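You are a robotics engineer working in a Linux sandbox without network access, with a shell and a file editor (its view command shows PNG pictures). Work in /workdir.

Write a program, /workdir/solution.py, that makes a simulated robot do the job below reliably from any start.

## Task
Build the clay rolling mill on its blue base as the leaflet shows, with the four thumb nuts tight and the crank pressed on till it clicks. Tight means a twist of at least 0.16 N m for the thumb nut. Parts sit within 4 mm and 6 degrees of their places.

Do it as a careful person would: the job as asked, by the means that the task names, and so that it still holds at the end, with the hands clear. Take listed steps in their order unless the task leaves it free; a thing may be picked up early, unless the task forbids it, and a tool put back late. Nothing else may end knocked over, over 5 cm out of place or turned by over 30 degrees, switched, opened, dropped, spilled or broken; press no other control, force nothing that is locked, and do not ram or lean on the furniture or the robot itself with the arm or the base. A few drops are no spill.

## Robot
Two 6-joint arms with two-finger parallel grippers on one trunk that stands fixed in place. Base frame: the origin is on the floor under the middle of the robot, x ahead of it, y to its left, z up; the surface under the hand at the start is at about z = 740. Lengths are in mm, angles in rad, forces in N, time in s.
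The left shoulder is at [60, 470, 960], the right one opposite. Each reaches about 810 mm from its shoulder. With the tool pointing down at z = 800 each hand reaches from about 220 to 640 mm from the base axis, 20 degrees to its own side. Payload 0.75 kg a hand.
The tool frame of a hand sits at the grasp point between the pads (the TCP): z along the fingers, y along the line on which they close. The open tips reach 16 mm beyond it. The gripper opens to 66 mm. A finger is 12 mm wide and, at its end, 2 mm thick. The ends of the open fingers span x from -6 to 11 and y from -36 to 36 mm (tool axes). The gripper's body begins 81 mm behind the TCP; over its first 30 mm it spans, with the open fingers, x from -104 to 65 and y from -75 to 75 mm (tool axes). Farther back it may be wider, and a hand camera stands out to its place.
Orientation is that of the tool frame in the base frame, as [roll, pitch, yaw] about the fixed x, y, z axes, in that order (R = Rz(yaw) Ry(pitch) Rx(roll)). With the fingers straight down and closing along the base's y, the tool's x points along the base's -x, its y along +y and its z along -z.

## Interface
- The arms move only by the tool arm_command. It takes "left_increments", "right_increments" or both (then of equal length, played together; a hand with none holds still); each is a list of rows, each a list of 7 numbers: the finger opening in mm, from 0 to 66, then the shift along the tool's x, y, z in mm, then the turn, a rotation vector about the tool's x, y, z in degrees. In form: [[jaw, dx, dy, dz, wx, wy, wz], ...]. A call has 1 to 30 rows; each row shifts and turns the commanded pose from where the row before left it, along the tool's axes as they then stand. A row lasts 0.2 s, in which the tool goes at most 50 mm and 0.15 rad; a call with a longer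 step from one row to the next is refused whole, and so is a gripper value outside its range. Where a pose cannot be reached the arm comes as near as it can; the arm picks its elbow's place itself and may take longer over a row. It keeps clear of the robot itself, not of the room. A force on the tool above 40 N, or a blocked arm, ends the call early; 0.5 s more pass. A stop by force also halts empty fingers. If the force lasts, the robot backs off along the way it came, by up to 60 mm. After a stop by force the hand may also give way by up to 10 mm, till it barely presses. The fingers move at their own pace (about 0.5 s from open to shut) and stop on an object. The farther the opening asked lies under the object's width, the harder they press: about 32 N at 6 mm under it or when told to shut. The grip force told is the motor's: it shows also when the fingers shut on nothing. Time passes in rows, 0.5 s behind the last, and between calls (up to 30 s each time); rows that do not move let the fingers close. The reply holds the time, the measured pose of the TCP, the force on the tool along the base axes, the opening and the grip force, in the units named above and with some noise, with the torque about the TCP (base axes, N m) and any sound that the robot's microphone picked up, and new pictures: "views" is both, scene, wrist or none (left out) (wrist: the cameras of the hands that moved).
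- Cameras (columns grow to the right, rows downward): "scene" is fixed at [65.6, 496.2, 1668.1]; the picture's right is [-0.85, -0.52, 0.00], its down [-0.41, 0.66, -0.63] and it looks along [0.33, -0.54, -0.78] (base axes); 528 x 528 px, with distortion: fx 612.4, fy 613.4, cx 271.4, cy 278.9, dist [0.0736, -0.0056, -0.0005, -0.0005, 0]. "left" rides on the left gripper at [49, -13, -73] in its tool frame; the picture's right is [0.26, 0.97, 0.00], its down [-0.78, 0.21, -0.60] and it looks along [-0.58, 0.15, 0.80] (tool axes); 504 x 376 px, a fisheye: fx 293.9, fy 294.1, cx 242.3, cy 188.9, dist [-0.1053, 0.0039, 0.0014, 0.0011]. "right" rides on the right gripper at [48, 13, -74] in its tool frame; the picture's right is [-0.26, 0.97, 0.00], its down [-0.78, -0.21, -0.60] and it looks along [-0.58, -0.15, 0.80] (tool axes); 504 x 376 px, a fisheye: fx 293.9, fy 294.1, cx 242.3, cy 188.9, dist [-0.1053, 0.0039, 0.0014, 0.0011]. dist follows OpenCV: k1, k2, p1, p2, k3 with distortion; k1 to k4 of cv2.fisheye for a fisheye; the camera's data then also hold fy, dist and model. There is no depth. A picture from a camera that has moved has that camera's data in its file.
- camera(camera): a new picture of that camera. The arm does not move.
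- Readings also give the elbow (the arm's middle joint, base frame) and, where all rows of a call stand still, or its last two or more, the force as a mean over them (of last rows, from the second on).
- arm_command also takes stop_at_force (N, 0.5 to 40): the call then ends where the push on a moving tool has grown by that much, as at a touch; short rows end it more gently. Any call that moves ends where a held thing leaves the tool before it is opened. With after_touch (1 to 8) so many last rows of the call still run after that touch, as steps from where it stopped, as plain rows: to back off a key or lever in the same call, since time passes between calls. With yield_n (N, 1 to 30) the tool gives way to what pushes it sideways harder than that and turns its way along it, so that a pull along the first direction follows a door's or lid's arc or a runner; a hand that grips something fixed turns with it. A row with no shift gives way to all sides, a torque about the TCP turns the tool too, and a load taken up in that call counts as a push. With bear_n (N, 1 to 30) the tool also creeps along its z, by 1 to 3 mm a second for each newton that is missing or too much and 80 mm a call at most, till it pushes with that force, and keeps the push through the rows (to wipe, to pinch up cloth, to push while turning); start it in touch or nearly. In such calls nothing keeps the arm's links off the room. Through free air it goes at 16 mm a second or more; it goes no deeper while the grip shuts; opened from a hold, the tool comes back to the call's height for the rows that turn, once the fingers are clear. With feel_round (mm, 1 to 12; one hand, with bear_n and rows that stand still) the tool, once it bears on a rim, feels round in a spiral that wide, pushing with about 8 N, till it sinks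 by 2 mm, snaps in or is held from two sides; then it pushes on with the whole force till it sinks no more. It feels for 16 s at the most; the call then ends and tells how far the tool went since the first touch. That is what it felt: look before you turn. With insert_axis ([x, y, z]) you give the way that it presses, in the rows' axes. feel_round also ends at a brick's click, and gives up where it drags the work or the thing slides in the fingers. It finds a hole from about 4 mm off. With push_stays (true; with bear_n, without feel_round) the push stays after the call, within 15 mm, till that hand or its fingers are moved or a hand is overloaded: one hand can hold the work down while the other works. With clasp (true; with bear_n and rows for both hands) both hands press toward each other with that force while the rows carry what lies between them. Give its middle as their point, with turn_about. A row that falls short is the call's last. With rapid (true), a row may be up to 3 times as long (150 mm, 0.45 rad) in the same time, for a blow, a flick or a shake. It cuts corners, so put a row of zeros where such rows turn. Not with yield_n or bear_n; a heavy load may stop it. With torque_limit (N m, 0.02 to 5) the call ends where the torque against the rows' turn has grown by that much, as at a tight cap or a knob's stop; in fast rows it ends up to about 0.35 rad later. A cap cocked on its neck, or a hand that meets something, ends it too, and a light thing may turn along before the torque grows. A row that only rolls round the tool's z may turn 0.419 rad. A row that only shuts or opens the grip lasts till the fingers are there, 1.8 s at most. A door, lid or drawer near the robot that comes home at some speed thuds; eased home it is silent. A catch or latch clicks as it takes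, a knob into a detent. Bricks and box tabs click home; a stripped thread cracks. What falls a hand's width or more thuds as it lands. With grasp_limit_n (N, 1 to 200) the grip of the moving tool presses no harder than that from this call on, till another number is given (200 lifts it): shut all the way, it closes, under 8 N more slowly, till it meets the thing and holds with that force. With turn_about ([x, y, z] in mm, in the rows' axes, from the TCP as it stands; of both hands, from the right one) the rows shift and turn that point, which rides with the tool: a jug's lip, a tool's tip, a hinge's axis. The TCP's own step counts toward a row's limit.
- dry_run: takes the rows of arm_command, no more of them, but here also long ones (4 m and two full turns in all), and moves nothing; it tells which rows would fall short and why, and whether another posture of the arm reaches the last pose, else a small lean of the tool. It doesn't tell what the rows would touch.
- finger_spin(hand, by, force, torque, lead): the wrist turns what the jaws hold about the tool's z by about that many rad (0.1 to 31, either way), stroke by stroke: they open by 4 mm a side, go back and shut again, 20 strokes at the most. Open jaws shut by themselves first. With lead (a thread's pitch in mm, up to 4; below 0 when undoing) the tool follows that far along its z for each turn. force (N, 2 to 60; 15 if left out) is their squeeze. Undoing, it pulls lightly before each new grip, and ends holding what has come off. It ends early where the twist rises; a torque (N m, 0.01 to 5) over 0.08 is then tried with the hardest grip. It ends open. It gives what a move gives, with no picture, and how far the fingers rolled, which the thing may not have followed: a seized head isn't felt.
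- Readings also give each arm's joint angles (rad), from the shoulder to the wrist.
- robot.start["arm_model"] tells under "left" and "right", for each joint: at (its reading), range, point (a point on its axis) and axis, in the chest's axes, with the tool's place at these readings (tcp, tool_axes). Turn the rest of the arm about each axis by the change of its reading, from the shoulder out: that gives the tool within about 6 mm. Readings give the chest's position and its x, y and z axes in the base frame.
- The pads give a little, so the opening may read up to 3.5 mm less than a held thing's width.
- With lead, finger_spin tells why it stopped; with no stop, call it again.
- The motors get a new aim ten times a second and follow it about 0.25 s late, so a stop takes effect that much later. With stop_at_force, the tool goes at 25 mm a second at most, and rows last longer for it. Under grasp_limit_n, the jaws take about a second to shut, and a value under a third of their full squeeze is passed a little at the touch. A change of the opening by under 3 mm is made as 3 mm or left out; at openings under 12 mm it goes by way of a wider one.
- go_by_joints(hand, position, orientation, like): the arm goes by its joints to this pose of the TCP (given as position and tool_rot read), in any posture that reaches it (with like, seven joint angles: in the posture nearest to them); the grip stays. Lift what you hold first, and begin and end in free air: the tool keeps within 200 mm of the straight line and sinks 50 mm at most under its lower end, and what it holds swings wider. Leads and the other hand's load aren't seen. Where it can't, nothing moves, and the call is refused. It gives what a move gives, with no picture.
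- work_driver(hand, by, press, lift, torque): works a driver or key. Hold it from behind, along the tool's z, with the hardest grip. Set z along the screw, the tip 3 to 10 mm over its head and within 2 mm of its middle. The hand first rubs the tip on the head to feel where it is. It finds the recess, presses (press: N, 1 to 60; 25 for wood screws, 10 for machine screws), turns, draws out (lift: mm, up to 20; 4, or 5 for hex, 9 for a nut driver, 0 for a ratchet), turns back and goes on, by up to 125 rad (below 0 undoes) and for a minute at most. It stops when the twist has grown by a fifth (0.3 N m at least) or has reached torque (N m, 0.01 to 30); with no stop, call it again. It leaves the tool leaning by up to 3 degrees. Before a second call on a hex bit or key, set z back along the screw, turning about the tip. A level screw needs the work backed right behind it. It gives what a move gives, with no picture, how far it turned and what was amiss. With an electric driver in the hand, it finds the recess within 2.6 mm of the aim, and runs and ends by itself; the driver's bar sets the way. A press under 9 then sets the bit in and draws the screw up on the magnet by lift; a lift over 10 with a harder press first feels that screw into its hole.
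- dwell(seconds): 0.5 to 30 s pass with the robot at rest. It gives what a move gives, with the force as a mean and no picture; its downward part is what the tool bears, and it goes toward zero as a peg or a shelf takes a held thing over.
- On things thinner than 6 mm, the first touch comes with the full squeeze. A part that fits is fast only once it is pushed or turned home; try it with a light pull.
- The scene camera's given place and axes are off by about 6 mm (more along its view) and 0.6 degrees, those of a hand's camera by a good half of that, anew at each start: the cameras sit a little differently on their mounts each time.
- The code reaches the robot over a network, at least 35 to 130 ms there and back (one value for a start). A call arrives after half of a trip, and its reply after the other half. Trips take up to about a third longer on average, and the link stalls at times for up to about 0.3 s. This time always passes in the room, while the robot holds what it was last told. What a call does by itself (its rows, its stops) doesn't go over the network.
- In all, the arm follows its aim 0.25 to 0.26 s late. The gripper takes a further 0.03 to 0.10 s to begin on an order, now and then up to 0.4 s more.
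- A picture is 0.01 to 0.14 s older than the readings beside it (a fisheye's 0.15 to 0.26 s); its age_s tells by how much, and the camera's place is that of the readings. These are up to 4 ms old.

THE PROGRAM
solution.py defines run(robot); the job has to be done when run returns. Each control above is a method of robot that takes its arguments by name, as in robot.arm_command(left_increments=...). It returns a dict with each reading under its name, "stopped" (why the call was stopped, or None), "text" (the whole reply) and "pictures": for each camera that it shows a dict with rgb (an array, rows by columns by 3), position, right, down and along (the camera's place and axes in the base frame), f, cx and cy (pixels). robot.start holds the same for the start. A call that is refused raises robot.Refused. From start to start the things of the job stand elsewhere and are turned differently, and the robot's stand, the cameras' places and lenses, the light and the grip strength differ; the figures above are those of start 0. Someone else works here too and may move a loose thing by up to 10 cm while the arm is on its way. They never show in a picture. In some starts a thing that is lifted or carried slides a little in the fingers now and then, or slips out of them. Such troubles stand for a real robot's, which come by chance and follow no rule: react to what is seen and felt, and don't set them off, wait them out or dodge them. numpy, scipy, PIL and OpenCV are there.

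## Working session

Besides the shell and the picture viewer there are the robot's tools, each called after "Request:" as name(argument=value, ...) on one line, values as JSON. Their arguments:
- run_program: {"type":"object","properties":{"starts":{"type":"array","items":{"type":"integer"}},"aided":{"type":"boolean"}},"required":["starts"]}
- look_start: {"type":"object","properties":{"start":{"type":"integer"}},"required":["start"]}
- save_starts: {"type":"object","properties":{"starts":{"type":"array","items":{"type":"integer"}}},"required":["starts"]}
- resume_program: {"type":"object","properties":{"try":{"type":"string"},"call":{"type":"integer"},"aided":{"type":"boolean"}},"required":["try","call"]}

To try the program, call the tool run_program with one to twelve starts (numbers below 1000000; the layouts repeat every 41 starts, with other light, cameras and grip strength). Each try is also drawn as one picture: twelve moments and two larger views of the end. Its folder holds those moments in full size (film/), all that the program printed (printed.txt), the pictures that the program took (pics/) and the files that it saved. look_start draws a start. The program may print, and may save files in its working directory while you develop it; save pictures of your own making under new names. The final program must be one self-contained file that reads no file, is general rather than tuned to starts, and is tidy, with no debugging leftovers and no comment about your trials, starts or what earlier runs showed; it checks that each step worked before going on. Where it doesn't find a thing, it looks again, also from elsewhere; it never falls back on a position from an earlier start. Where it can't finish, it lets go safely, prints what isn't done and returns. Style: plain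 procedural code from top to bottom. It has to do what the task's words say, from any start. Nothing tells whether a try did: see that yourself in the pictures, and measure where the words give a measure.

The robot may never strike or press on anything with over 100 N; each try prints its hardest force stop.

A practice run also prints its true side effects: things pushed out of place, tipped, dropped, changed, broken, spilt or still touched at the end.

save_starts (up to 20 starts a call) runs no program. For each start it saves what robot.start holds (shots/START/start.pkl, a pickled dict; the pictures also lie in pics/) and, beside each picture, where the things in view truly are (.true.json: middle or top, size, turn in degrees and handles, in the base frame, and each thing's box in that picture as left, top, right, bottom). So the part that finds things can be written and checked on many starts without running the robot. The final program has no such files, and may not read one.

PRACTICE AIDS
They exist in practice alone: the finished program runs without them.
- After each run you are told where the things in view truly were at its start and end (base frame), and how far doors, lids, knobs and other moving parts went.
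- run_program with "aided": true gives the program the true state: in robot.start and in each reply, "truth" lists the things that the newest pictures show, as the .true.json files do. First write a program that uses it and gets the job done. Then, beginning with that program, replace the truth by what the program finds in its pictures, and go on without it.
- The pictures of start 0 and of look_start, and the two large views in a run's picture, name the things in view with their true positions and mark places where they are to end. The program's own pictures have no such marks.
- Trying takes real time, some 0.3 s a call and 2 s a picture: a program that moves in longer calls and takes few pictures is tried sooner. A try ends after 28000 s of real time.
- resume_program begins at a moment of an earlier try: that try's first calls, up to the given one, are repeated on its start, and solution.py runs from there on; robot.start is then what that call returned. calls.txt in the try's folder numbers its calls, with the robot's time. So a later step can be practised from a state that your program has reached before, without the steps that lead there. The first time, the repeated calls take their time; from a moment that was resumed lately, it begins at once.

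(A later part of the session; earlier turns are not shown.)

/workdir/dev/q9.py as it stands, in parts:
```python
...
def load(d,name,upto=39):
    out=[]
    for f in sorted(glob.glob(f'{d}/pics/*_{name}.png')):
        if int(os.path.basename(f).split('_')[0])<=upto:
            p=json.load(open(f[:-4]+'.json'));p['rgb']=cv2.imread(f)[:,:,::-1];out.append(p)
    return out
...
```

```bash
cd /workdir && cat dev/src/h_hands.py dev/src/i_task.py
```

```text
# ---------------------------------------------------------------- looking, taking and setting down

# Where the left hand looks from at first: place, bearing and lean. The right hand does the same, mirrored.
SURVEY = [((300, 70, 965), -15, 0), ((390, 120, 965), -50, 5), ((400, 210, 960), 0, -10), ((270, 220, 945), 10, -10),
          ((260, 420, 945), 0, -10), ((420, 420, 950), 0, -10), ((520, 320, 960), -25, -10), ((450, 150, 965), -100, 10),
          ((330, 120, 930), 40, 10)]
PARKED = ((230, 400, 1000), 0, 0)


def sided(arm, p, yaw, lean):
    return pointing(np.multiply(p, (1, arm.side, 1)), arm.side * yaw, lean)


def swing(job, arm, T):
    """Moves by the joints to a pose high over the table."""
    follow(job, arm, np.linspace(arm.joints, joints_of(arm, T), 8)[1:])


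def look(job, arm):
    """Takes a picture with a hand's camera and learns from it. A base that has been missed is sought all around."""
    rest(job, arm, views="wrist")
    view = study(job, arm, job.reply["pictures"][arm.name])
    if job.base.missed > 1:
        guesses = [shift((x, y, 0)) @ upright(job.base) @ spin(Z * a * DEG)
                   for x, y, a in product(range(-105, 106, 35), range(-105, 106, 35), (0, -16, 16)) if np.hypot(x, y) < 125]
        refit(job, view, arm, job.base, guesses, (12, 12, 0), (0, 0, 6))
    map_table(job, arm, view)
    return view


def park(job, arm):
    if apart(arm.read, sided(arm, *PARKED))[0] > 60:
        follow(job, arm, path_to(job, arm, sided(arm, *PARKED)))


def travel(job, arm, T, alone=True):
    """Brings the tool to T over the top of everything, with the other hand out of the way."""
    for other in job.arms:
        if alone and other is not arm:
            park(job, other)
    for _ in range(3):
        if follow(job, arm, path_to(job, arm, T), 35 if arm.held is None else 25):
            return
    raise Trouble(f"the {arm.name} arm is held up")


def survey(job):
    """Looks over the whole table with both hands' cameras. Each further survey does so from a little higher up."""
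    replies, higher = [], shift(Z * 0.4 * min(job.looks, 100))
    swing(job, job.arms[1], sided(job.arms[1], *PARKED))
    for arm in job.arms:
        for pose in SURVEY:
            swing(job, arm, higher @ sided(arm, *pose))
            rest(job, arm, views="wrist")
            replies.append((arm, job.reply))
        arm.mount = find_mount(arm, [reply["pictures"][arm.name] for _, reply in replies[-len(SURVEY):]])
        swing(job, arm, sided(arm, *PARKED))
    study_all(job, replies)
    note_reply(job, job.reply)
    if not of_kind(job, BASE):
        raise Trouble("the base is not in sight")
    job.base = of_kind(job, BASE)[0]
    if abs(heading(job.base.pose)) > np.pi / 2:
        put_on_table(job, job.base, job.base.pose @ spin(Z * np.pi), 2, 1)
    rollers = of_kind(job, IDLER)[:1] + of_kind(job, DRIVER)[:1]
    if len(rollers) == 2:
        middle = np.mean([spot(t) for t in rollers], 0)
        add_thing(job, REST, frame(upright(rollers[0])[:3, :3], [*middle[:2], TABLE]), 0, 0)
    find_bounds(job)
    return True


def just_seen(job, thing):
    return known(job, thing) and thing.seen_at == job.looks


def views_of(job, p):
    """Poses from which a hand's camera shows a place and what lies around it, the easiest first."""
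    views = []
    for arm, yaw in product(job.arms, range(-180, 180, 60)):
        T = within_reach(arm, pointing((*(p[:2] - 25 * turn(Z * yaw * DEG)[:2, 0]), 945), yaw, -5))
        T = T if reach(arm, T) < FULL_REACH - 20 else shift(-20 * unit((p - arm.shoulder) * [1, 1, 0])) @ T
        cost = strain(arm, T) + norm(T[:2, 3] - p[:2]) / 15 + abs(yaw) / 60
        if cost < 20 and T[0, 3] > 200 and clearance(job, T, 66, obstacles(job)) > 20:
            views.append((cost, arm, T))
    return [view[1:] for view in sorted(views, key=lambda v: v[0])]


def search(job, kind, found):
    """Looks around where a thing of this kind was last, then over the whole table, till found() holds."""
    views = views_of(job, job.last_place[kind.name])[:4] if kind.name in job.last_place else []
    for arm, T in views + [(arm, sided(arm, *pose)) for arm in job.arms for pose in SURVEY]:
        if found():
            return
        arm.jaw = 66.0
        travel(job, arm, T)
        look(job, arm)
    if not found():
        raise Trouble(f"no {kind.name} is in sight")


def find_base(job):
    job.last_place[BASE.name] = spot(job.base)
    search(job, BASE, lambda: job.base.missed < 2)


def need_mill(job):
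    """Makes sure that the last picture showed the base, or a part on it, where it is expected."""
    if not any(t.seen_at == job.looks for t in job.things if job.base is t or job.base is t.carrier):
        job.base.missed += 2
        raise Trouble("the base is not where it was")


def on_mill(job, thing):
    return (np.abs(apply(inverse(place_of(job.base)), spot(thing))[:2]) < BASE.solids[0].b[:2]).all()


def take(job, thing, way):
    """Takes a thing from where it lies."""
    arm, planned, name = way.arm, place_of(thing), thing.kind.name
    arm.jaw = way.jaw
    for back in (65, 25):
        T = backed(place_of(thing) @ way.tool, back)
        if back > 25:
            travel(job, arm, T)
        else:
            glide(job, arm, T)
        look(job, arm)
        if not just_seen(job, thing) or apart(planned, place_of(thing))[0] > 8:
            raise Trouble(f"the {name} is not where it was")
    T = place_of(thing) @ way.tool
    settle(job, arm, backed(T, 25), 1.2, tries=4)
    glide(job, arm, shift(Z) @ T, 8)
    if settle(job, arm, T, 1.0, slack=(0.5, 0.5, 0.6), tries=6) > 4.5:
        glide(job, arm, backed(T, 65))
        raise Trouble(f"the fingers do not get round the {name}")
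    off = to_step(inverse(true_pose(arm)) @ T) * [1, 0, 1, 0, 1, 0]
    grip(job, arm, 0)
    if not near_width(arm, way.hold.width):
        grip(job, arm, way.jaw)
        glide(job, arm, backed(T, 65))
        raise Trouble(f"the fingers missed the {name}")
    if not on_mill(job, thing):
        thing.lay = place_of(thing)
    thing.carrier, thing.pose, arm.held, arm.width = arm, from_step(off) @ way.held, thing, way.hold.width
    loosen_in_hand(job, arm, 1.5, 2, afresh=True)
    glide(job, arm, within_reach(arm, shift(Z * 30) @ T), 8)
    check_hand(job, arm)


def loosen_in_hand(job, arm, mm, degrees, afresh=False):
    """A held thing is centred by the pads, but may slide along them and swivel between them."""
    loosen(job, arm.held, (mm, 0.25 * afresh, mm), (0.6 * afresh, degrees, 0.8 * afresh), afresh, true_pose(arm))


def check_hand(job, arm):
    """Takes a look, and finds anew how the thing sits in the fingers."""
    loosen_in_hand(job, arm, 0.4, 0.7)
    view = look(job, arm)
    slips = [shift((x, 0, z)) @ spin(Y * a * DEG, 12 * Z) for x, z, a in product((0, -6, 6), (0, -6, 6), (0, -12, 12))]
    refit(job, view, arm, arm.held, [S @ arm.held.pose for S in slips], (2.5, 0.2, 2.5), (0.5, 5, 0.5), true_pose(arm))


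def let_go(job, arm, opening, back=45):
    """Opens the fingers without a jerk and draws them back."""
    thing, T = arm.held, true_pose(arm)
    grip(job, arm, opening)
    arm.held = None
    put_on_table(job, thing, T @ thing.pose, 2, 2)
    glide(job, arm, backed(true_pose(arm), back), 10)


def feed(job, arm, T, pace=6.0, extra=0.0, out=Z):
    """Feeds the tool against the direction `out` to T, or `extra` farther if it can. Tells how far it falls short."""
    glide(job, arm, shift(-out * extra) @ T, pace, free=False)
    for _ in range(2):
        short = out @ (true_pose(arm) - T)[:3, 3]
        if short > 1:
            nudge(job, arm, correction(arm, shift(out * max(0, short - 5)) @ T, np.zeros(3), (0.5, 0.5, 0.5))[0])
    return out @ (true_pose(arm) - T)[:3, 3]


def set_down(job, arm, goal):
    """Stands the held thing on the table."""
    thing = arm.held
    way = way_to_put(job, arm, alike_goals(thing.kind, goal), inverse(thing.pose), arm.width + 6, obstacles(job), grace=2.5)
    goal = way.goal if way.cost < np.inf else goal
    travel(job, arm, within_reach(arm, shift(Z * 20) @ goal @ inverse(thing.pose)))
    check_hand(job, arm)
    T = goal @ inverse(thing.pose)
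    settle(job, arm, shift(Z * 12) @ T, 2, tries=3)
    feed(job, arm, T, extra=1.5)
    let_go(job, arm, arm.width + 10)
    put_on_table(job, thing, frame(goal[:3, :3], [*spot(thing)[:2], goal[2, 3]]), 2, 3)
    look(job, arm)


def move_part(job, way):
    way.thing.moves += 1
    take(job, way.thing, way.take)
    set_down(job, way.take.arm, way.goal)


def empty_hands(job):
    """Puts back whatever a hand still holds."""
    for arm in job.arms:
        if arm.held is not None:
            set_down(job, arm, arm.held.lay)


# ---------------------------------------------------------------- the job

def both_to(job, poses, pace=6.0):
    """Moves both tools at once, in step, on straight lines."""
    count = int(max(apart(arm.aim, T)[0] for arm, T in zip(job.arms, poses)) / pace) + 1
    moves = []
    for arm, T in zip(job.arms, poses):
        path = [joints_for(arm, between(arm.aim, T, (k + 1) / count)) for k in range(count)]
        moves.append((arm, aims_along(arm, path)))
        arm.aim = T
    return play(job, moves)


def draw_base(job, route):
    """Takes the base by its two near studs and slides it along the route."""
    holds = [stud_hold(job, arm, route) for arm in job.arms]
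    if any(hold is None for hold in holds):
        raise Trouble("the hands cannot get at the base's studs")
    for arm, hold in zip(job.arms, holds):
        arm.jaw = 26.0
        travel(job, arm, backed(place_of(job.base) @ hold, 75), alone=arm is job.arms[0])
        look(job, arm)
        need_mill(job)
        if apart(route[0], place_of(job.base))[0] > 15:
            return
        glide(job, arm, backed(place_of(job.base) @ hold, 40))
        settle(job, arm, backed(place_of(job.base) @ hold, 40), 1.5)
        glide(job, arm, place_of(job.base) @ hold, 8)
        settle(job, arm, place_of(job.base) @ hold, 1.0)
    for arm in job.arms:
        grip(job, arm, 0)
        arm.aim = true_pose(arm)
    if all(near_width(arm, 8) for arm in job.arms):
        aimed = here = upright(job.base)
        holds = [inverse(here) @ true_pose(arm) for arm in job.arms]
        for goal in route[1:]:
            for _ in range(9):
                miss = goal[:3, 3] - here[:3, 3]
                if norm(miss) < 4 and abs(heading(here)) < 1.5 * DEG or apart(aimed, here)[0] > 45:
                    break
                aimed = shift(miss * min(1, 45 / norm(miss))) @ aimed @ spin(-0.6 * Z * heading(here))
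                ended = both_to(job, [aimed @ hold for hold in holds])
                left, right = (true_pose(arm)[:3, 3] for arm in job.arms)
                across = [holds[0][:3, 3] - holds[1][:3, 3], left - right]
                R = turn(Z * np.diff([np.arctan2(v[1], v[0]) for v in across])[0])
                middle = (left + right - R @ (holds[0][:3, 3] + holds[1][:3, 3])) / 2
                here = frame(R, [*middle[:2], TABLE])
                if not ended:
                    aimed = here
                    for arm in job.arms:
                        arm.aim = true_pose(arm)
        both_to(job, [true_pose(arm) for arm in job.arms])
        put_on_table(job, job.base, here, 5, 3)
    for arm in job.arms:
        grip(job, arm, 26)
    for arm in job.arms:
        glide(job, arm, backed(true_pose(arm), 75))
        look(job, arm)
    for arm in job.arms:
        park(job, arm)


def persist(job, tries, step, *arguments):
    """Repeats a step till it tells that it is done. After a mishap it starts anew from what is seen."""
    trouble = Trouble("it takes too many steps")
    for _ in range(tries):
        try:
            empty_hands(job)
            if step(job, *arguments):
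                return
        except Trouble as mishap:
            trouble = mishap
    raise trouble


def bring_base_near(job):
    """One step toward having the base where both hands can work on it upright."""
    find_base(job)
    if job.route is None or apart(job.route[0], place_of(job.base))[0] > 15:
        job.route = route_for_base(job)
    if awkwardness(job, upright(job.base)) < awkwardness(job, job.route[-1]) + 1.5:
        return True
    for kind in KINDS[1:]:
        search(job, kind, lambda: len(loose(job, kind)) == kind.count)
    way = next_clearing(job, job.route)
    if way is None:
        draw_base(job, job.route)
    else:
        move_part(job, way)
    return False


# ---------------------------------------------------------------- fitting the parts

ROLL_END, PITCH, TIGHT = 2.8, 1.25, 0.3


def tool_for(job, arm, seat, distance_out):
    """Where the tool stands when the part that it holds is that far from its seat."""
    return place_of(job.base) @ shift(seat.out * distance_out) @ seat.goal @ inverse(arm.held.pose)


def way_left(job, seat, thing):
    return seat.out @ (inverse(place_of(job.base)) @ place_of(thing) - seat.goal)[:3, 3]


def aim_at_seat(job, arm, seat):
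    """Chooses how the held part is to sit, from how it lies in the fingers now."""
    way = way_to_fit(job, arm, seat, place_of(job.base), inverse(arm.held.pose), arm.width, obstacles(job), 2.5)
    if way.cost == np.inf:
        raise Trouble(f"the {seat.kind.name} cannot be fitted as it is held")
    seat.goal, seat.drop = inverse(place_of(job.base)) @ way.goal, way.drop


def start_part(job, arm, seat):
    """Brings the held part onto its studs or its shaft, or into its grooves. Tells how far it has still to go."""
    depth = 9 if seat.kind in (NUT, CRANK) else max(seat.drop, seat.entry - 14)
    u, v = across(seat.out)
    for aside in (0 * u, 0 * u, u, -u, v, -v):
        glide(job, arm, tool_for(job, arm, seat, seat.entry + 5), 8)
        settle(job, arm, tool_for(job, arm, seat, seat.entry + 5), 1.0, arm.held.pose[:3, 3], tries=5)
        check_hand(job, arm)
        aside = shift(1.5 * aside)
        settle(job, arm, aside @ tool_for(job, arm, seat, seat.entry + 4), 0.4, arm.held.pose[:3, 3])
        if feed(job, arm, aside @ tool_for(job, arm, seat, depth), 3, out=place_of(job.base)[:3, :3] @ seat.out) < 3.5:
            return depth
    glide(job, arm, tool_for(job, arm, seat, seat.entry + 22), 8)
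    raise Trouble(f"the {seat.kind.name} does not go in")


def tuck_board(job, arm, seat):
    """Dips one corner of the board's foot into the pocket, slides it into the pocket's corner and stands the board up."""
    def tipped(corner, share, inset, depth):
        low = seat.pose[:3, 3] + corner * (9.5, 29.5, 0)
        tilt = spin(share * np.array([-2.5 * corner[1], 5 * corner[0], 0]) * DEG, low)
        aside = shift((1.1 - inset) * corner + (seat.entry - depth) * Z)
        return place_of(job.base) @ aside @ tilt @ seat.goal @ inverse(arm.held.pose)

    corners = sorted((np.array([s, t, 0]) for s in PAIR for t in PAIR), key=lambda c: strain(arm, tipped(c, 1, 3, -5), 2.5))
    for corner in corners[0], corners[0], corners[1]:
        glide(job, arm, tipped(corner, 1, 3, -6), 8)
        settle(job, arm, tipped(corner, 1, 3, -6), 1.0, arm.held.pose[:3, 3], tries=5)
        check_hand(job, arm)
        settle(job, arm, tipped(corner, 1, 3, -3), 0.5, arm.held.pose[:3, 3])
        for stage in (1, 3, 3), (1, -2, 4.5), (0.6, -0.5, 7.5), (0, 1.1, 8.5):
            feed(job, arm, tipped(corner, *stage), 2)
        check_hand(job, arm)
        if way_left(job, seat, arm.held) < 3:
            return 0
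    glide(job, arm, tool_for(job, arm, seat, seat.entry + 22), 8)
    raise Trouble(f"the {seat.kind.name} does not go in")


def hand_over(job, arm, seat, pose):
    """From now on the base carries the seat's part."""
    arm.held, seat.part = None, seat.part or arm.held
    seat.part.carrier, seat.part.pose = job.base, pose
    loosen(job, seat.part, (0.7, 0.7, 1.5), 0.7, afresh=True)


def lower_part(job, arm, seat, depth):
    """Lowers a block, a roller or a board as far as it goes freely, and lets it go."""
    short = 0
    while depth > seat.drop and short < 3.5:
        depth = max(seat.drop, depth - 30)
        short = feed(job, arm, tool_for(job, arm, seat, depth), 8)
    grip(job, arm, arm.width + 5)
    hand_over(job, arm, seat, seat.goal)
    glide(job, arm, backed(true_pose(arm), 25), 10)


def draw_tight(job, arm):
    """Turns a nut on in small steps. Tells whether the twist has come to TIGHT."""
    twists = [0]
    while len(twists) < 12 and arm.joints[5] < ROLL_END + 0.1:
        roll(job, arm, joints_of(arm, arm.command)[5] + 3 * DEG)
        twists.append(job.reply[arm.name + "_torque"][2])
        if min(twists[-2:]) > TIGHT - 0.05 and max(twists[-2:]) > TIGHT:
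            return True
    return False


def tighten(job, arm, seat):
    """Runs the nut that the fingers hold on its stud down the thread, stroke by stroke, and draws it tight."""
    height = 7.0
    for _ in range(16):
        before = arm.joints[5]
        met = not roll(job, arm, ROLL_END, 0.4 if height > 3.5 else 0.2, torque_limit=0.12)
        seat.tight = met and draw_tight(job, arm)
        height -= PITCH * (arm.joints[5] - before) / (2 * np.pi)
        grip(job, arm, 37)
        arm.command = pose_of(arm, np.r_[joints_of(arm, arm.command)[:5], arm.joints[5]])
        hand_over(job, arm, seat, shift(Z * max(height, 0)) @ seat.pose)
        if seat.tight:
            return
        roll(job, arm, -ROLL_END)
        look(job, arm)
        height = seat.part.pose[2, 3] - seat.pose[2, 3]
        T = frame(true_pose(arm)[:3, :3], apply(place_of(job.base) @ seat.pose, Z * (height + 20.5)))
        settle(job, arm, T, 1.2, slack=(0.5, 0.5, 0.8), tries=3)
        grip(job, arm, 0)
        if not near_width(arm, 25):
            break
    grip(job, arm, 37)


def press_crank(job, arm, seat):
    """Presses the crank along its shaft, straight and ever harder, till it clicks, and lets it go."""
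    hub, inward, job.clicked = arm.held.pose[:3, 3], -place_of(job.base)[:3, :3] @ seat.out, False
    for _ in range(8):
        left = way_left(job, seat, arm.held)
        if left > 2 and not job.clicked:
            nudge(job, arm, correction(arm, tool_for(job, arm, seat, left - 2.5), hub, (0.5,) * 3)[0])
    for force in range(6, 32, 2):
        if not job.clicked:
            push(job, arm, tool_for(job, arm, seat, way_left(job, seat, arm.held)), hub, force * inward)
    play(job, [(arm, [arm.joints])])
    if not job.clicked:
        glide(job, arm, tool_for(job, arm, seat, seat.entry + 15), 5)
        raise Trouble("the crank does not click")
    grip(job, arm, 14)
    hand_over(job, arm, seat, seat.goal)
    glide(job, arm, shift(-3 * Y) @ backed(true_pose(arm), 25), 8)


def sits(job, arm, seat):
    """Takes a look, and tells whether the part is in its seat rather than hung up above it or gone."""
    if seat.kind is CRANK:
        guesses = [seat.pose @ spin(Y * a * DEG) for a in range(0, 360, 12)]
    else:
        guesses = [shift(Z * up) @ seat.goal @ spin(7 * DEG * tilt)
                   for up in (0, 4, 8, 14, *range(20, int(seat.entry) + 5, 8)) for tilt in (0 * X, X, -X, Y, -Y)]
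    refit(job, look(job, arm), arm, seat.part, guesses, 1.5, 3)
    off, axis = inverse(seat.goal) @ seat.part.pose, 1 if seat.kind in (IDLER, DRIVER, CRANK) else 2
    return just_seen(job, seat.part) and norm(off[:3, 3]) < 4.5 and off[axis, axis] > np.cos(6 * DEG)


def check_seat(job, arm, seat):
    """Looks at a fitted part from up to three places. One that does not sit counts as loose again."""
    thing, views = seat.part, views_of(job, spot(seat.part))[:2]
    while not sits(job, arm, seat):
        if not views:
            if not just_seen(job, thing):
                seat.part = None
                forget(job, thing)
            elif seat.kind is not NUT:
                seat.part, thing.pose, thing.carrier = None, place_of(thing), None
                loosen(job, thing, 2, 2, afresh=True)
            raise Trouble(f"the {seat.kind.name} does not sit in its place")
        arm, T = views.pop(0)
        arm.jaw = 66.0
        travel(job, arm, T)
        hand_over(job, arm, seat, seat.goal)


def fit_part(job, arm, seat):
    """Brings the held part to its seat, leaves it there and makes sure that it sits."""
    aim_at_seat(job, arm, seat)
    travel(job, arm, tool_for(job, arm, seat, seat.entry + 22))
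    check_hand(job, arm)
    need_mill(job)
    aim_at_seat(job, arm, seat)
    depth = tuck_board(job, arm, seat) if seat.kind is BOARD else start_part(job, arm, seat)
    if seat.kind is NUT:
        tighten(job, arm, seat)
    elif seat.kind is CRANK:
        press_crank(job, arm, seat)
    else:
        lower_part(job, arm, seat, depth)
    glide(job, arm, shift(Z * 30) @ true_pose(arm))
    check_seat(job, arm, seat)
    seat.done = seat.kind is not NUT or seat.tight


def fill_seat(job, seat):
    """One step toward having a part in this seat."""
    if seat.part is not None:
        raise Trouble(f"the {seat.kind.name} is stuck, or does not come tight")
    if seat is job.seats[0] and not bring_base_near(job):
        return False
    find_base(job)
    search(job, seat.kind, lambda: loose(job, seat.kind))
    thing = max(loose(job, seat.kind), key=lambda t: on_mill(job, t))
    site, cloud = place_of(job.base), obstacles(job, thing)
    fitting = fitting_holds(job, seat, site, cloud)
    way = direct_way(job, seat.kind, place_of(thing), fitting, cloud)
    if way.cost < np.inf:
        take(job, thing, way)
        fit_part(job, way.arm, seat)
        return seat.done
    way = next_move(job, thing, fitting, mill_cloud(job, site, seat), GRID[:0])
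    if way.cost == np.inf:
        raise Trouble(f"no hand gets hold of the {seat.kind.name}")
    move_part(job, way)
    return False


def begin(robot):
    arms = [make_arm(robot.start, name) for name in ("left", "right")]
    return Record(robot=robot, arms=arms, seats=make_seats(), things=[], base=None, route=None, count=0, looks=0,
                  leaflet=(720, 0), last_place={}, clicked=False, watched=np.zeros(len(GRID)), bare=np.zeros(len(GRID)))


def clear_hands(job):
    for arm in job.arms:
        park(job, arm)
    return True


def run(robot):
    job = begin(robot)
    try:
        persist(job, 3, survey)
        for seat in job.seats:
            if not seat.done:
                persist(job, 40 if seat is job.seats[0] else 12, fill_seat, seat)
    except Trouble as trouble:
        print(f"Stopped, as {trouble}. Not fitted:", ", ".join(seat.kind.name for seat in job.seats if not seat.done))
    try:
        persist(job, 3, clear_hands)
    except Trouble as trouble:
        print(f"The hands are not clear, as {trouble}.")
```

```bash
cd /workdir && cat dev/tail.py dev/off.py
```

```text
# ================================================================ DEV ONLY
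import pickle, sys, time, os, traceback, functools
np.set_printoptions(suppress=True, linewidth=200, precision=1)
DEV = Record(calls=0, job=None, depth=0, t0=time.time(), clock=0, truth=[])
ALLKINDS = {k.name: k for k in KINDS + [REST]}
NAMES = {'rolling mill base': BASE, 'bearing block': BEARING, 'spacer block': SPACER, 'cap block': CAP, 'idle roller': IDLER, 'drive roller': DRIVER, 'feed board': BOARD, 'thumb nut': NUT, 'hand crank': CRANK, 'roller rest': REST}
def say(*a):
    print(f'[{DEV.calls:4d}]' + '  ' * DEV.depth, *a, file=DEV.out, flush=True)
class Spy:
    def __init__(s, robot): s.r = robot; s.start = robot.start; s.Refused = robot.Refused
    def __getattr__(s, n):
        f = getattr(s.r, n)
        def g(**kw):
            DEV.calls += 1
            r = f(**kw); DEV.clock = r.get('clock', DEV.clock)
            if r.get('truth'): DEV.truth = r['truth']['things'] if isinstance(r['truth'], dict) else r['truth']
            extra = [l for l in r['text'].split('\n') if l.strip() and not l.startswith(('clock', 'left_', 'right_', 'chest', 'It is shown', 'picture', 'Picture'))]
            if (r.get('stopped') and 'torque grew' not in r['stopped']) or n != 'arm_command' or 'heard' in r['text']: say('!!', n, 'stopped:', str(r.get('stopped'))[:90], '|', ' / '.join(l for l in extra if not l.startswith(('stopped', 'left joints', 'right joints')))[:300])
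            DEV.trace.append((DEV.calls, n, {k: v for k, v in kw.items() if 'incr' not in k}, dict({k: v for k, v in r.items() if k not in ('pictures', 'truth')}, cmd=[(a.command, a.way.copy()) for a in DEV.job.arms] if DEV.job else None, rows={k: len(v) for k, v in kw.items() if 'incr' in k})))
            return r
        return g
class Pk(pickle.Pickler):
    def persistent_id(s, o):
        if isinstance(o, Spy): return 'robot'
        if isinstance(o, Record) and ALLKINDS.get(getattr(o, 'name', None)) is o: return o.name
class Up(pickle.Unpickler):
    def persistent_load(s, i): return DEV.robot if i == 'robot' else ALLKINDS[i]
def slim(job):
    j = Record(**vars(job)); j.reply = {k: v for k, v in job.reply.items() if k != 'pictures'}; return j
def checkpoint(job, label):
    with open(f'ck_{DEV.calls}.pkl', 'wb') as f: Pk(f).dump(slim(job))
    say('CHECKPOINT', label, f'clock {DEV.clock:.0f} real {time.time()-DEV.t0:.0f}')
def brief(v):
    if isinstance(v, Record):
        if hasattr(v, 'joints'): return v.name
        if hasattr(v, 'carrier'): return f'{v.kind.name}#{v.number}@{spot(v).round()}'
        if hasattr(v, 'entry'): return f'seat:{v.kind.name}{v.pose[:3,3]}'
        if hasattr(v, 'hold'): return f'way({v.arm.name} c{v.cost:.1f} lean{v.hold.lean} at{v.hold.tool[:3,3]} jaw{v.jaw})'
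        if hasattr(v, 'take'): return f'move({brief(v.thing)} c{v.cost:.1f} to {v.goal[:3,3].round()})'
        return ''
    if isinstance(v, np.ndarray): return str(v[:3, 3] if v.shape == (4, 4) else v if v.size < 8 else '')
    if isinstance(v, list): return '[' + ' '.join(map(brief, v[:3])) + ']'
    return f'{v:.1f}' if isinstance(v, float) else str(v)
def traced(name, ck=False, after=None, quiet=False):
    f = globals().get(name)
    if f is None: return
    def g(job, *a, **kw):
        DEV.job = job
        if ck and hasattr(job, 'reply') and not (name == 'fill_seat' and a[0].part is not None): checkpoint(job, name)
        if not quiet: say(name, *map(brief, a))
        DEV.depth += 1
        try: r = f(job, *a, **kw)
        except Trouble as t:
            if not hasattr(t, 'said'): say('TROUBLE', t); t.said = 1
            raise
        finally: DEV.depth -= 1
        if after: after(r, job, *a, **kw)
        elif r is not None and r is not True and r is not False: say(name, '->', brief(r))
        return r
    globals()[name] = g
def overlay(job, view, arm, sc=1.5):
    im = cv2.resize((255 * (view.lens['rgb'][:, :, ::-1] / 255.) ** .75).astype(np.uint8), None, fx=sc, fy=sc, interpolation=cv2.INTER_CUBIC)
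    cam = inverse(true_pose(arm) @ arm.mount); sc_ = [(t, cam @ place_of(t)) for t in job.things]
    for t, C in sc_:
        if C[2, 3] < -50 or norm(C[:3, 3]) > 420: continue
        e = outline(t.kind, inverse(C)[:3, 3]); e = e[in_sight(view, t.kind, C, e[:, :3], [(o.kind, inverse(D)) for o, D in sc_ if o is not t and norm(D[:3, 3] - C[:3, 3]) < 200])]
        if len(e):
            for q in project(view.lens, apply(C, e[:, :3])): cv2.circle(im, tuple(np.round(((q + .5) * sc - .5) * 4).astype(int)), 3, (255, 0, 255) if t.seen_at == job.looks else (0, 255, 255), -1, cv2.LINE_AA, 2)
    return im[::-1, ::-1]
def after_look(view, job, arm):
    cv2.imwrite(f'v{DEV.calls:04d}.jpg', overlay(job, view, arm), [1, 85])
    near = [(t, r) for t, r in view.fits if r.range < 230 or t is job.base]
    say('look', arm.name[0], f'gap{arm.gap:.1f}', ' '.join(f'{t.kind.name[:3]}{t.number}:{r.share:.1f}/{r.support:.1f}/s{r.surprise:.1f}' for t, r in near), *([f'HELD {"" if just_seen(job, arm.held) else "UNSEEN"}', to_step(arm.held.pose)[:3]] if arm.held else []))
def after_settle(r, job, arm, T, within=0.6, point=(0, 0, 0), *a, **kw):
    m = correction(arm, T, point, (1, 1, 1))[1]; say('settle', m[:3], m[3:] / DEG, 'F', np.array(job.reply[arm.name + '_contact_force']))
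def after_lower(r, job, arm, T, *a, **kw):
    m = correction(arm, T, (0, 0, 0), (1, 1, 1))[1]; say('feed', T[:3, 3], 'miss', m[:3], m[3:] / DEG, 'F', np.array(job.reply[arm.name + '_contact_force']))
def after_grip(r, job, arm, *a, **kw): say('grip', arm.name[0], a[0], 'gap', arm.gap, 'force', job.reply[arm.name + '_finger_force'])
_study = study
def study(job, arm, picture):
    if job.base is not None:
        with open(f's{DEV.calls:04d}.pkl', 'wb') as f: Pk(f).dump((slim(job), arm.name, picture, DEV.truth))
    return _study(job, arm, picture)
_refit = refit
def refit(job, view, arm, thing, *a):
    p, n = thing.pose, len(view.fits); _refit(job, view, arm, thing, *a)
    if len(view.fits) > n: say('refit', thing.kind.name, to_step(inverse(p) @ thing.pose) / [1, 1, 1, DEG, DEG, DEG], f'{view.fits[-1][1].support:.2f}')
_forget = forget
def forget(job, thing):
    if job.base is not None and thing.seen: say('FORGET', brief(thing))
    _forget(job, thing)
def dev_wrap():
    for n in ('bring_base_near', 'move_part', 'draw_base', 'fill_seat', 'fit_part', 'tighten', 'press_crank'): traced(n, True)
    traced('roll', after=lambda r, job, arm, *a, **kw: say('roll', r, round(arm.joints[5] / DEG, 1), 'tz', job.reply[arm.name + '_torque'][2]), quiet=True)
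    for n in ('take', 'set_down', 'clear_hands', 'stand_up', 'lower_part'): traced(n)
    def after_fit(r, job, arm, seat):
        t = seat.part; say('SEATED', seat.kind.name, 'seen', just_seen(job, t), to_step(inverse(seat.goal) @ t.pose) / [1, 1, 1, DEG, DEG, DEG])
    traced('fit_part', after=after_fit, quiet=True)
    traced('look', after=after_look, quiet=True); traced('settle', after=after_settle, quiet=True); traced('feed', after=after_lower, quiet=True); traced('grip', after=after_grip, quiet=True)
_run, _begin, _survey = run, begin, survey
def run(robot):
    global begin, survey
    DEV.out = open('out.txt', 'w'); DEV.robot = Spy(robot); DEV.trace = []; dev_wrap()
    try:
        if RESUME:
            job = Up(open(f'/workdir/runs/{RESUME[0]}/ck_{RESUME[1]}.pkl', 'rb')).load(); DEV.calls = RESUME[1]
            for k, v in dict(route=None, last_place={}, clicked=False).items(): vars(job).setdefault(k, v)
            if 'left_position' in robot.start: note_reply(job, robot.start)
            for s_, n_ in zip(job.seats, make_seats()):
                for k in ('pose', 'entry', 'out'): setattr(s_, k, getattr(n_, k))
            for a_ in job.arms: vars(a_).setdefault('lead', np.zeros(6)); vars(a_).setdefault('sent', a_.command)
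            for s_ in job.seats: vars(s_).setdefault('done', s_.part is not None)
            DEV.job = job
            begin, survey = (lambda r: job), (lambda j: True)
            if 'experiment' in globals(): return experiment(job)
        _run(DEV.robot)
    except Exception:
        say(traceback.format_exc()); print('CRASH', traceback.format_exc()[-600:])
    finally:
        say('END', f'clock {DEV.clock:.0f} real {time.time()-DEV.t0:.0f}'); pickle.dump(DEV.trace, open('trace.pkl', 'wb'))
import glob,pickle,sys,time,json
exec(''.join(open(f).read() for f in sorted(glob.glob('/workdir/dev/src/[a-y]*.py'))))
np.set_printoptions(suppress=True,linewidth=170,precision=2)
NAMES={'rolling mill base':BASE,'bearing block':BEARING,'spacer block':SPACER,'cap block':CAP,'idle roller':IDLER,'drive roller':DRIVER,'feed board':BOARD,'thumb nut':NUT,'hand crank':CRANK,'roller rest':REST}
def tpose(t):
    k=NAMES[t['name']];c=np.array(t['centre']);y=t['yaw']*DEG
    if k in(IDLER,DRIVER): return frame(turn(Z*(y+np.pi)),c)@shift([0,10*(k is DRIVER),0])
    if k is CRANK: return frame(turn(Z*y),c)@shift([-22.5,27,0])
    return frame(turn(Z*(y+np.pi/2)),[c[0],c[1],740])
def alltruth(log):
    T={}
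    for r in log:
        tr=r.get('truth',[]);tr=tr['things'] if isinstance(tr,dict) else tr
        for t in tr:
            if t['name'] in NAMES: T[(t['name'],round(t['centre'][0]/4),round(t['centre'][1]/4))]=t
    return [(NAMES[t['name']],tpose(t)) for t in T.values()]
def newjob(start):
    job=Record(arms=[make_arm(start,h) for h in('left','right')],things=[],count=0,doubt=np.diag(np.tile(ARM_SPREAD,2)**2),looks=0,robot=None,leaflet=(720,0),last_place={},base=None,watched=np.zeros(len(GRID)),bare=np.zeros(len(GRID)))
    for a in job.arms: a.mount=find_mount(a,[start['pictures'][a.name]])
    return job
def overlay(job,view,arm,sc=1.25,things=None):
    im=cv2.resize((255*(view.lens['rgb'][:,:,::-1]/255.)**.75).astype(np.uint8),None,fx=sc,fy=sc,interpolation=cv2.INTER_CUBIC)
    cam=inverse(true_pose(arm)@arm.mount);sc_=[(t,cam@place_of(t)) for t in job.things]
    for t,C in sc_:
        e=outline(t.kind,inverse(C)[:3,3]);e=e[in_sight(view,t.kind,C,e[:,:3],[(o.kind,inverse(D)) for o,D in sc_ if o is not t])]
        if len(e):
            for q in project(view.lens,apply(C,e[:,:3])): cv2.circle(im,tuple(np.round(((q+.5)*sc-.5)*4).astype(int)),3,(255,0,255) if t.seen_at==job.looks else (0,255,255),-1,cv2.LINE_AA,2)
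    return im

def topview(job,sc=.55,extra=None,title=''):
    im=np.zeros((65,121,3),np.uint8);im[...]=(255*job.bare/np.maximum(job.watched,1)).reshape(65,121,1)*.7;im[(job.watched==0).reshape(65,121)]=(80,0,0)
    im=cv2.resize(im[::-1,::-1],None,fx=10*sc,fy=10*sc,interpolation=cv2.INTER_NEAREST)
    f=lambda P:np.c_[(605-P[:,1])*sc,(795-P[:,0])*sc]
    col=dict(blue=(200,90,0),green=(0,160,0),red=(0,0,220),orange=(0,120,255),yellow=(0,220,230),wood=(90,150,200),black=(30,30,30),white=(255,255,255))
    for t in sorted(job.things,key=lambda t:-t.kind.radius*(t.kind in(BASE,REST))):
        for s,r in zip(t.kind.solids,t.kind.rims): cv2.fillConvexPoly(im,cv2.convexHull(f(apply(place_of(t),r)).astype(np.int32)),col.get(s.colour,(90,60,120)))
    if extra is not None:
        for p in f(extra).astype(int): cv2.circle(im,tuple(p),1,(255,0,255),-1)
    cv2.putText(im,title,(5,15),0,.5,(0,255,255));return im
ALLKINDS={k.name:k for k in KINDS+[REST]}
class Up(pickle.Unpickler):
    def persistent_load(s,i): return None if i=='robot' else ALLKINDS[i]
def snap(f):
    job,name,pic,truth=Up(open(f,'rb')).load();return job,job.arms[name=='right'],pic,truth
def ck(f): return Up(open(f,'rb')).load()
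```

```bash
cd /workdir
ls runs | tail -30; grep -h "left the tool" runs/03[56]_*/out.txt | cut -c1-250; for s in 10 18 20; do echo == $s; grep -n "TROUBLE\|FORGET\|!!" runs/036_start$s/out.txt | cut -c1-200 | head -20; done
```

```text
028_start2
028_start4
029_start4
030_start4
031_start4
032_start1
032_start2
033_start1
033_start2
034_start2
035_start10
035_start11
035_start12
035_start5
035_start6
035_start7
035_start8
035_start9
036_start10
036_start13
036_start14
036_start15
036_start16
036_start17
036_start18
036_start19
036_start20
036_start21
036_start22
036_start23
[ 549]       !! arm_command stopped: stopped in row 6 (left hand): the held thing left the tool; the commanded pose is now the  | 
[ 703]       !! arm_command stopped: stopped in row 10 (right hand): the held thing left the tool; the commanded pose is now th | heard: thud
[ 559]     !! arm_command stopped: stopped in row 6 (right hand): the held thing left the tool; the commanded pose is now the | 
[ 161]       !! arm_command stopped: stopped in row 5 (left hand): the held thing left the tool; the commanded pose is now the  | 
[ 532]     !! arm_command stopped: stopped in row 6 (left hand): the held thing left the tool; the commanded pose is now the  | 
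== 10
364:[ 549]       !! arm_command stopped: stopped in row 6 (left hand): the held thing left the tool; the commanded pose is now the  | 
365:[ 549]       FORGET thumb nut#104@[591. 158. 769.]
366:[ 549]       TROUBLE the thumb nut slipped out of the fingers
382:[ 575]         !! arm_command stopped: None | heard: thud
391:[ 587]     !! arm_command stopped: stopped in row 6 (left hand): the force on the tool passed its limit at 40 N (the readings | stops so far: 1, the hardest at 40 N
392:[ 590]       !! arm_command stopped: stopped in row 1 (left hand): the force on the tool passed its limit at 40 N (the readings | stops so far: 2, the hardest at 40 N
394:[ 591]     TROUBLE the fingers do not get round the thumb nut
401:[ 603]       !! arm_command stopped: stopped in row 5 (left hand): the force on the tool passed its limit at 40 N (the readings | stops so far: 3, the hardest at 40 N
403:[ 604]     TROUBLE the fingers do not get round the thumb nut
416:[ 623]       !! arm_command stopped: stopped in row 6 (left hand): the force on the tool passed its limit at 48 N (the readings | stops so far: 4, the hardest at 48 N
428:[ 685]         !! arm_command stopped: stopped in row 3 (left hand): the force on the tool passed its limit at 40 N (the readings | left hand out of reach, approached as far as the arm can: row 2 
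430:[ 686]         !! arm_command stopped: stopped in row 14 (left hand): the force on the tool passed its limit at 40 N (the reading | left hand out of reach, approached as far as the arm can: row 14
433:[ 696]         FORGET feed board#356@[469. 275. 740.]
446:[ 785]       TROUBLE the thumb nut does not go in
451:[ 809]     !! arm_command stopped: None | heard: thud / stops so far: 6, the hardest at 48 N
458:[ 816]     TROUBLE the thumb nut is not where it was
463:[ 821]     TROUBLE the thumb nut is not where it was
467:[ 823]     !! arm_command stopped: stopped in row 7 (right hand): the force on the tool passed its limit at 40 N (the reading | right hand out of reach, approached as far as the arm can: row 6 (ro
469:[ 826]     TROUBLE the thumb nut is not where it was
474:[ 830]     TROUBLE the thumb nut is not where it was
== 18
394:[ 622]           FORGET feed board#186@[229. 207. 740.]
462:[ 703]       !! arm_command stopped: stopped in row 10 (right hand): the held thing left the tool; the commanded pose is now th | heard: thud
463:[ 703]       FORGET thumb nut#111@[409. -48. 892.]
464:[ 703]       TROUBLE the thumb nut slipped out of the fingers
468:[ 704]     !! arm_command stopped: None | heard: thud
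555:[ 823]     FORGET idle roller#304@[ 749. -186.  762.]
563:[ 835]   TROUBLE no thumb nut is in sight
581:[ 869]     FORGET idle roller#376@[ 750. -186.  762.]
589:[ 881]   TROUBLE no thumb nut is in sight
607:[ 915]     FORGET idle roller#448@[ 750. -186.  762.]
615:[ 927]   TROUBLE no thumb nut is in sight
633:[ 961]     FORGET idle roller#519@[ 749. -186.  762.]
641:[ 973]   TROUBLE no thumb nut is in sight
659:[1007]     FORGET idle roller#596@[ 749. -186.  762.]
666:[1019]     FORGET feed board#626@[ 223. -246.  740.]
668:[1019]   TROUBLE no thumb nut is in sight
686:[1053]     FORGET idle roller#664@[ 749. -186.  762.]
694:[1065]   TROUBLE no thumb nut is in sight
712:[1099]     FORGET idle roller#740@[ 750. -186.  762.]
720:[1111]   TROUBLE no thumb nut is in sight
== 20
79:[ 161]       !! arm_command stopped: stopped in row 5 (left hand): the held thing left the tool; the commanded pose is now the  | 
80:[ 161]       FORGET idle roller#69@[450. 266. 879.]
81:[ 161]       TROUBLE the idle roller slipped out of the fingers
212:[ 361]         FORGET idle roller#189@[700. -46. 763.]
340:[ 512]         FORGET idle roller#239@[687. 159. 762.]
356:[ 532]     !! arm_command stopped: stopped in row 6 (left hand): the held thing left the tool; the commanded pose is now the  | 
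357:[ 532]     FORGET thumb nut#63@[483. 157. 773.]
358:[ 532]     TROUBLE the thumb nut slipped out of the fingers
388:[ 564]       TROUBLE the thumb nut cannot be fitted as it is held
390:[ 566]     FORGET thumb nut#301@[461. 137. 740.]
408:[ 587]       TROUBLE the thumb nut cannot be fitted as it is held
424:[ 605]     TROUBLE the fingers missed the thumb nut
429:[ 607]     TROUBLE the thumb nut is not where it was
433:[ 609]       FORGET thumb nut#62@[470. 159. 740.]
435:[ 609]     TROUBLE the thumb nut is not where it was
508:[ 682]       TROUBLE the thumb nut is not where it was
514:[ 684]         FORGET thumb nut#354@[470. 159. 740.]
516:[ 684]       TROUBLE the thumb nut is not where it was
546:[ 721]         FORGET idle roller#300@[ 697. -189.  764.]
563:[ 745]           FORGET bearing block#171@[244. -69. 740.]
```

```bash
cd /workdir && python3 - <<'E'
import pickle,json
s=pickle.load(open('shots/0/start.pkl','rb'))
print(s.keys())
print(json.dumps(s['arm_model'],default=lambda x:x.tolist())[:3000])
print(s['text'][:3000])
E
```

```text
dict_keys(['stopped', 'text', 'clock', 'left_position', 'left_tool_rot', 'left_contact_force', 'left_torque', 'left_finger_gap', 'left_finger_force', 'left_joint angles', 'left_elbow', 'right_position', 'right_tool_rot', 'right_contact_force', 'right_torque', 'right_finger_gap', 'right_finger_force', 'right_joint angles', 'right_elbow', 'chest position', 'chest axes', 'pictures', 'arm_model'])
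{"left": {"at": [0.72728, 0.20525, 0.0, 1.44025, 0.0, 1.50884, 0.72518], "range": [[-3.05433, 3.05433], [-1.81514, 1.22173], [0.0, 0.0], [0.03491, 3.10669], [-3.05433, 3.05433], [-1.8326, 2.19911], [-3.05433, 3.05433]], "point": [[60.0, 470.0, -48.0], [60.0, 470.0, 0.0], [60.0, 470.0, 0.0], [149.2, 390.6, 281.6], [298.2, 258.0, 266.7], [372.7, 191.7, 259.2], [371.7, 192.6, 154.5]], "axis": [[0.0, 0.0, -1.0], [0.6648, 0.747, 0.0], [0.0, 0.0, 0.0], [0.6648, 0.747, 0.0], [-0.7449, 0.663, 0.0745], [0.6648, 0.747, 0.0001], [0.0094, -0.0085, 0.9999]], "slides": [false, false, false, false, false, false, false], "tcp": [370.9, 193.4, 59.5], "tool_axes": [[-1.0, 0.0013, 0.0086], [0.0013, 1.0, 0.0085], [-0.0086, 0.0085, -0.9999]]}, "right": {"at": [0.8985, 0.25517, 0.0, 1.40953, 0.00105, 1.48842, 0.89588], "range": [[-3.05433, 3.05433], [-1.81514, 1.22173], [0.0, 0.0], [0.03491, 3.10669], [-3.05433, 3.05433], [-1.8326, 2.19911], [-3.05433, 3.05433]], "point": [[60.0, -470.0, -48.1], [60.0, -470.0, 0.0], [60.0, -470.0, 0.0], [143.0, -365.7, 275.3], [267.0, -209.9, 256.5], [329.0, -132.0, 247.2], [328.2, -132.8, 142.4]], "axis": [[0.0, 0.0, 1.0], [-0.7824, 0.6227, 0.0], [0.0, 0.0, 0.0], [-0.7824, 0.6227, 0.0], [0.62, 0.779, -0.0937], [-0.7824, 0.6228, 0.001], [-0.0079, -0.0083, -0.9999]], "slides": [false, false, false, false, false, false, false], "tcp": [327.5, -133.6, 47.4], "tool_axes": [[-1.0, -0.0018, 0.0071], [-0.0018, 1.0, -0.0083], [-0.0071, -0.0083, -0.9999]]}}
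clock: 0.0
left_position: [370.7, 193.6, 1019.6]
left_tool_rot: [3.133, -0.009, 3.14]
left_contact_force: [-0.3, -0.2, 0.4]
left_torque: [-0.01, -0.04, 0.01]
left_finger_gap: 66.1
left_finger_force: 0.1
left_joint angles: [0.728, 0.206, 0.0, 1.44, 0.0, 1.51, 0.724]
left_elbow: [149.1, 390.9, 1241.9]
right_position: [327.4, -133.4, 1007.3]
right_tool_rot: [-3.133, -0.007, -3.14]
right_contact_force: [-0.3, -0.4, -0.3]
right_torque: [-0.04, 0.04, 0.0]
right_finger_gap: 66.1
right_finger_force: 0.1
right_joint angles: [0.899, 0.255, 0.0, 1.41, 0.002, 1.489, 0.895]
right_elbow: [142.9, -366.1, 1235.1]
chest position: [0.0, 0.1, 960.1]
chest axes: [[1.0, 0.0, 0.0], [0.0, 1.0, 0.0], [0.0, 0.0, 1.0]]
```

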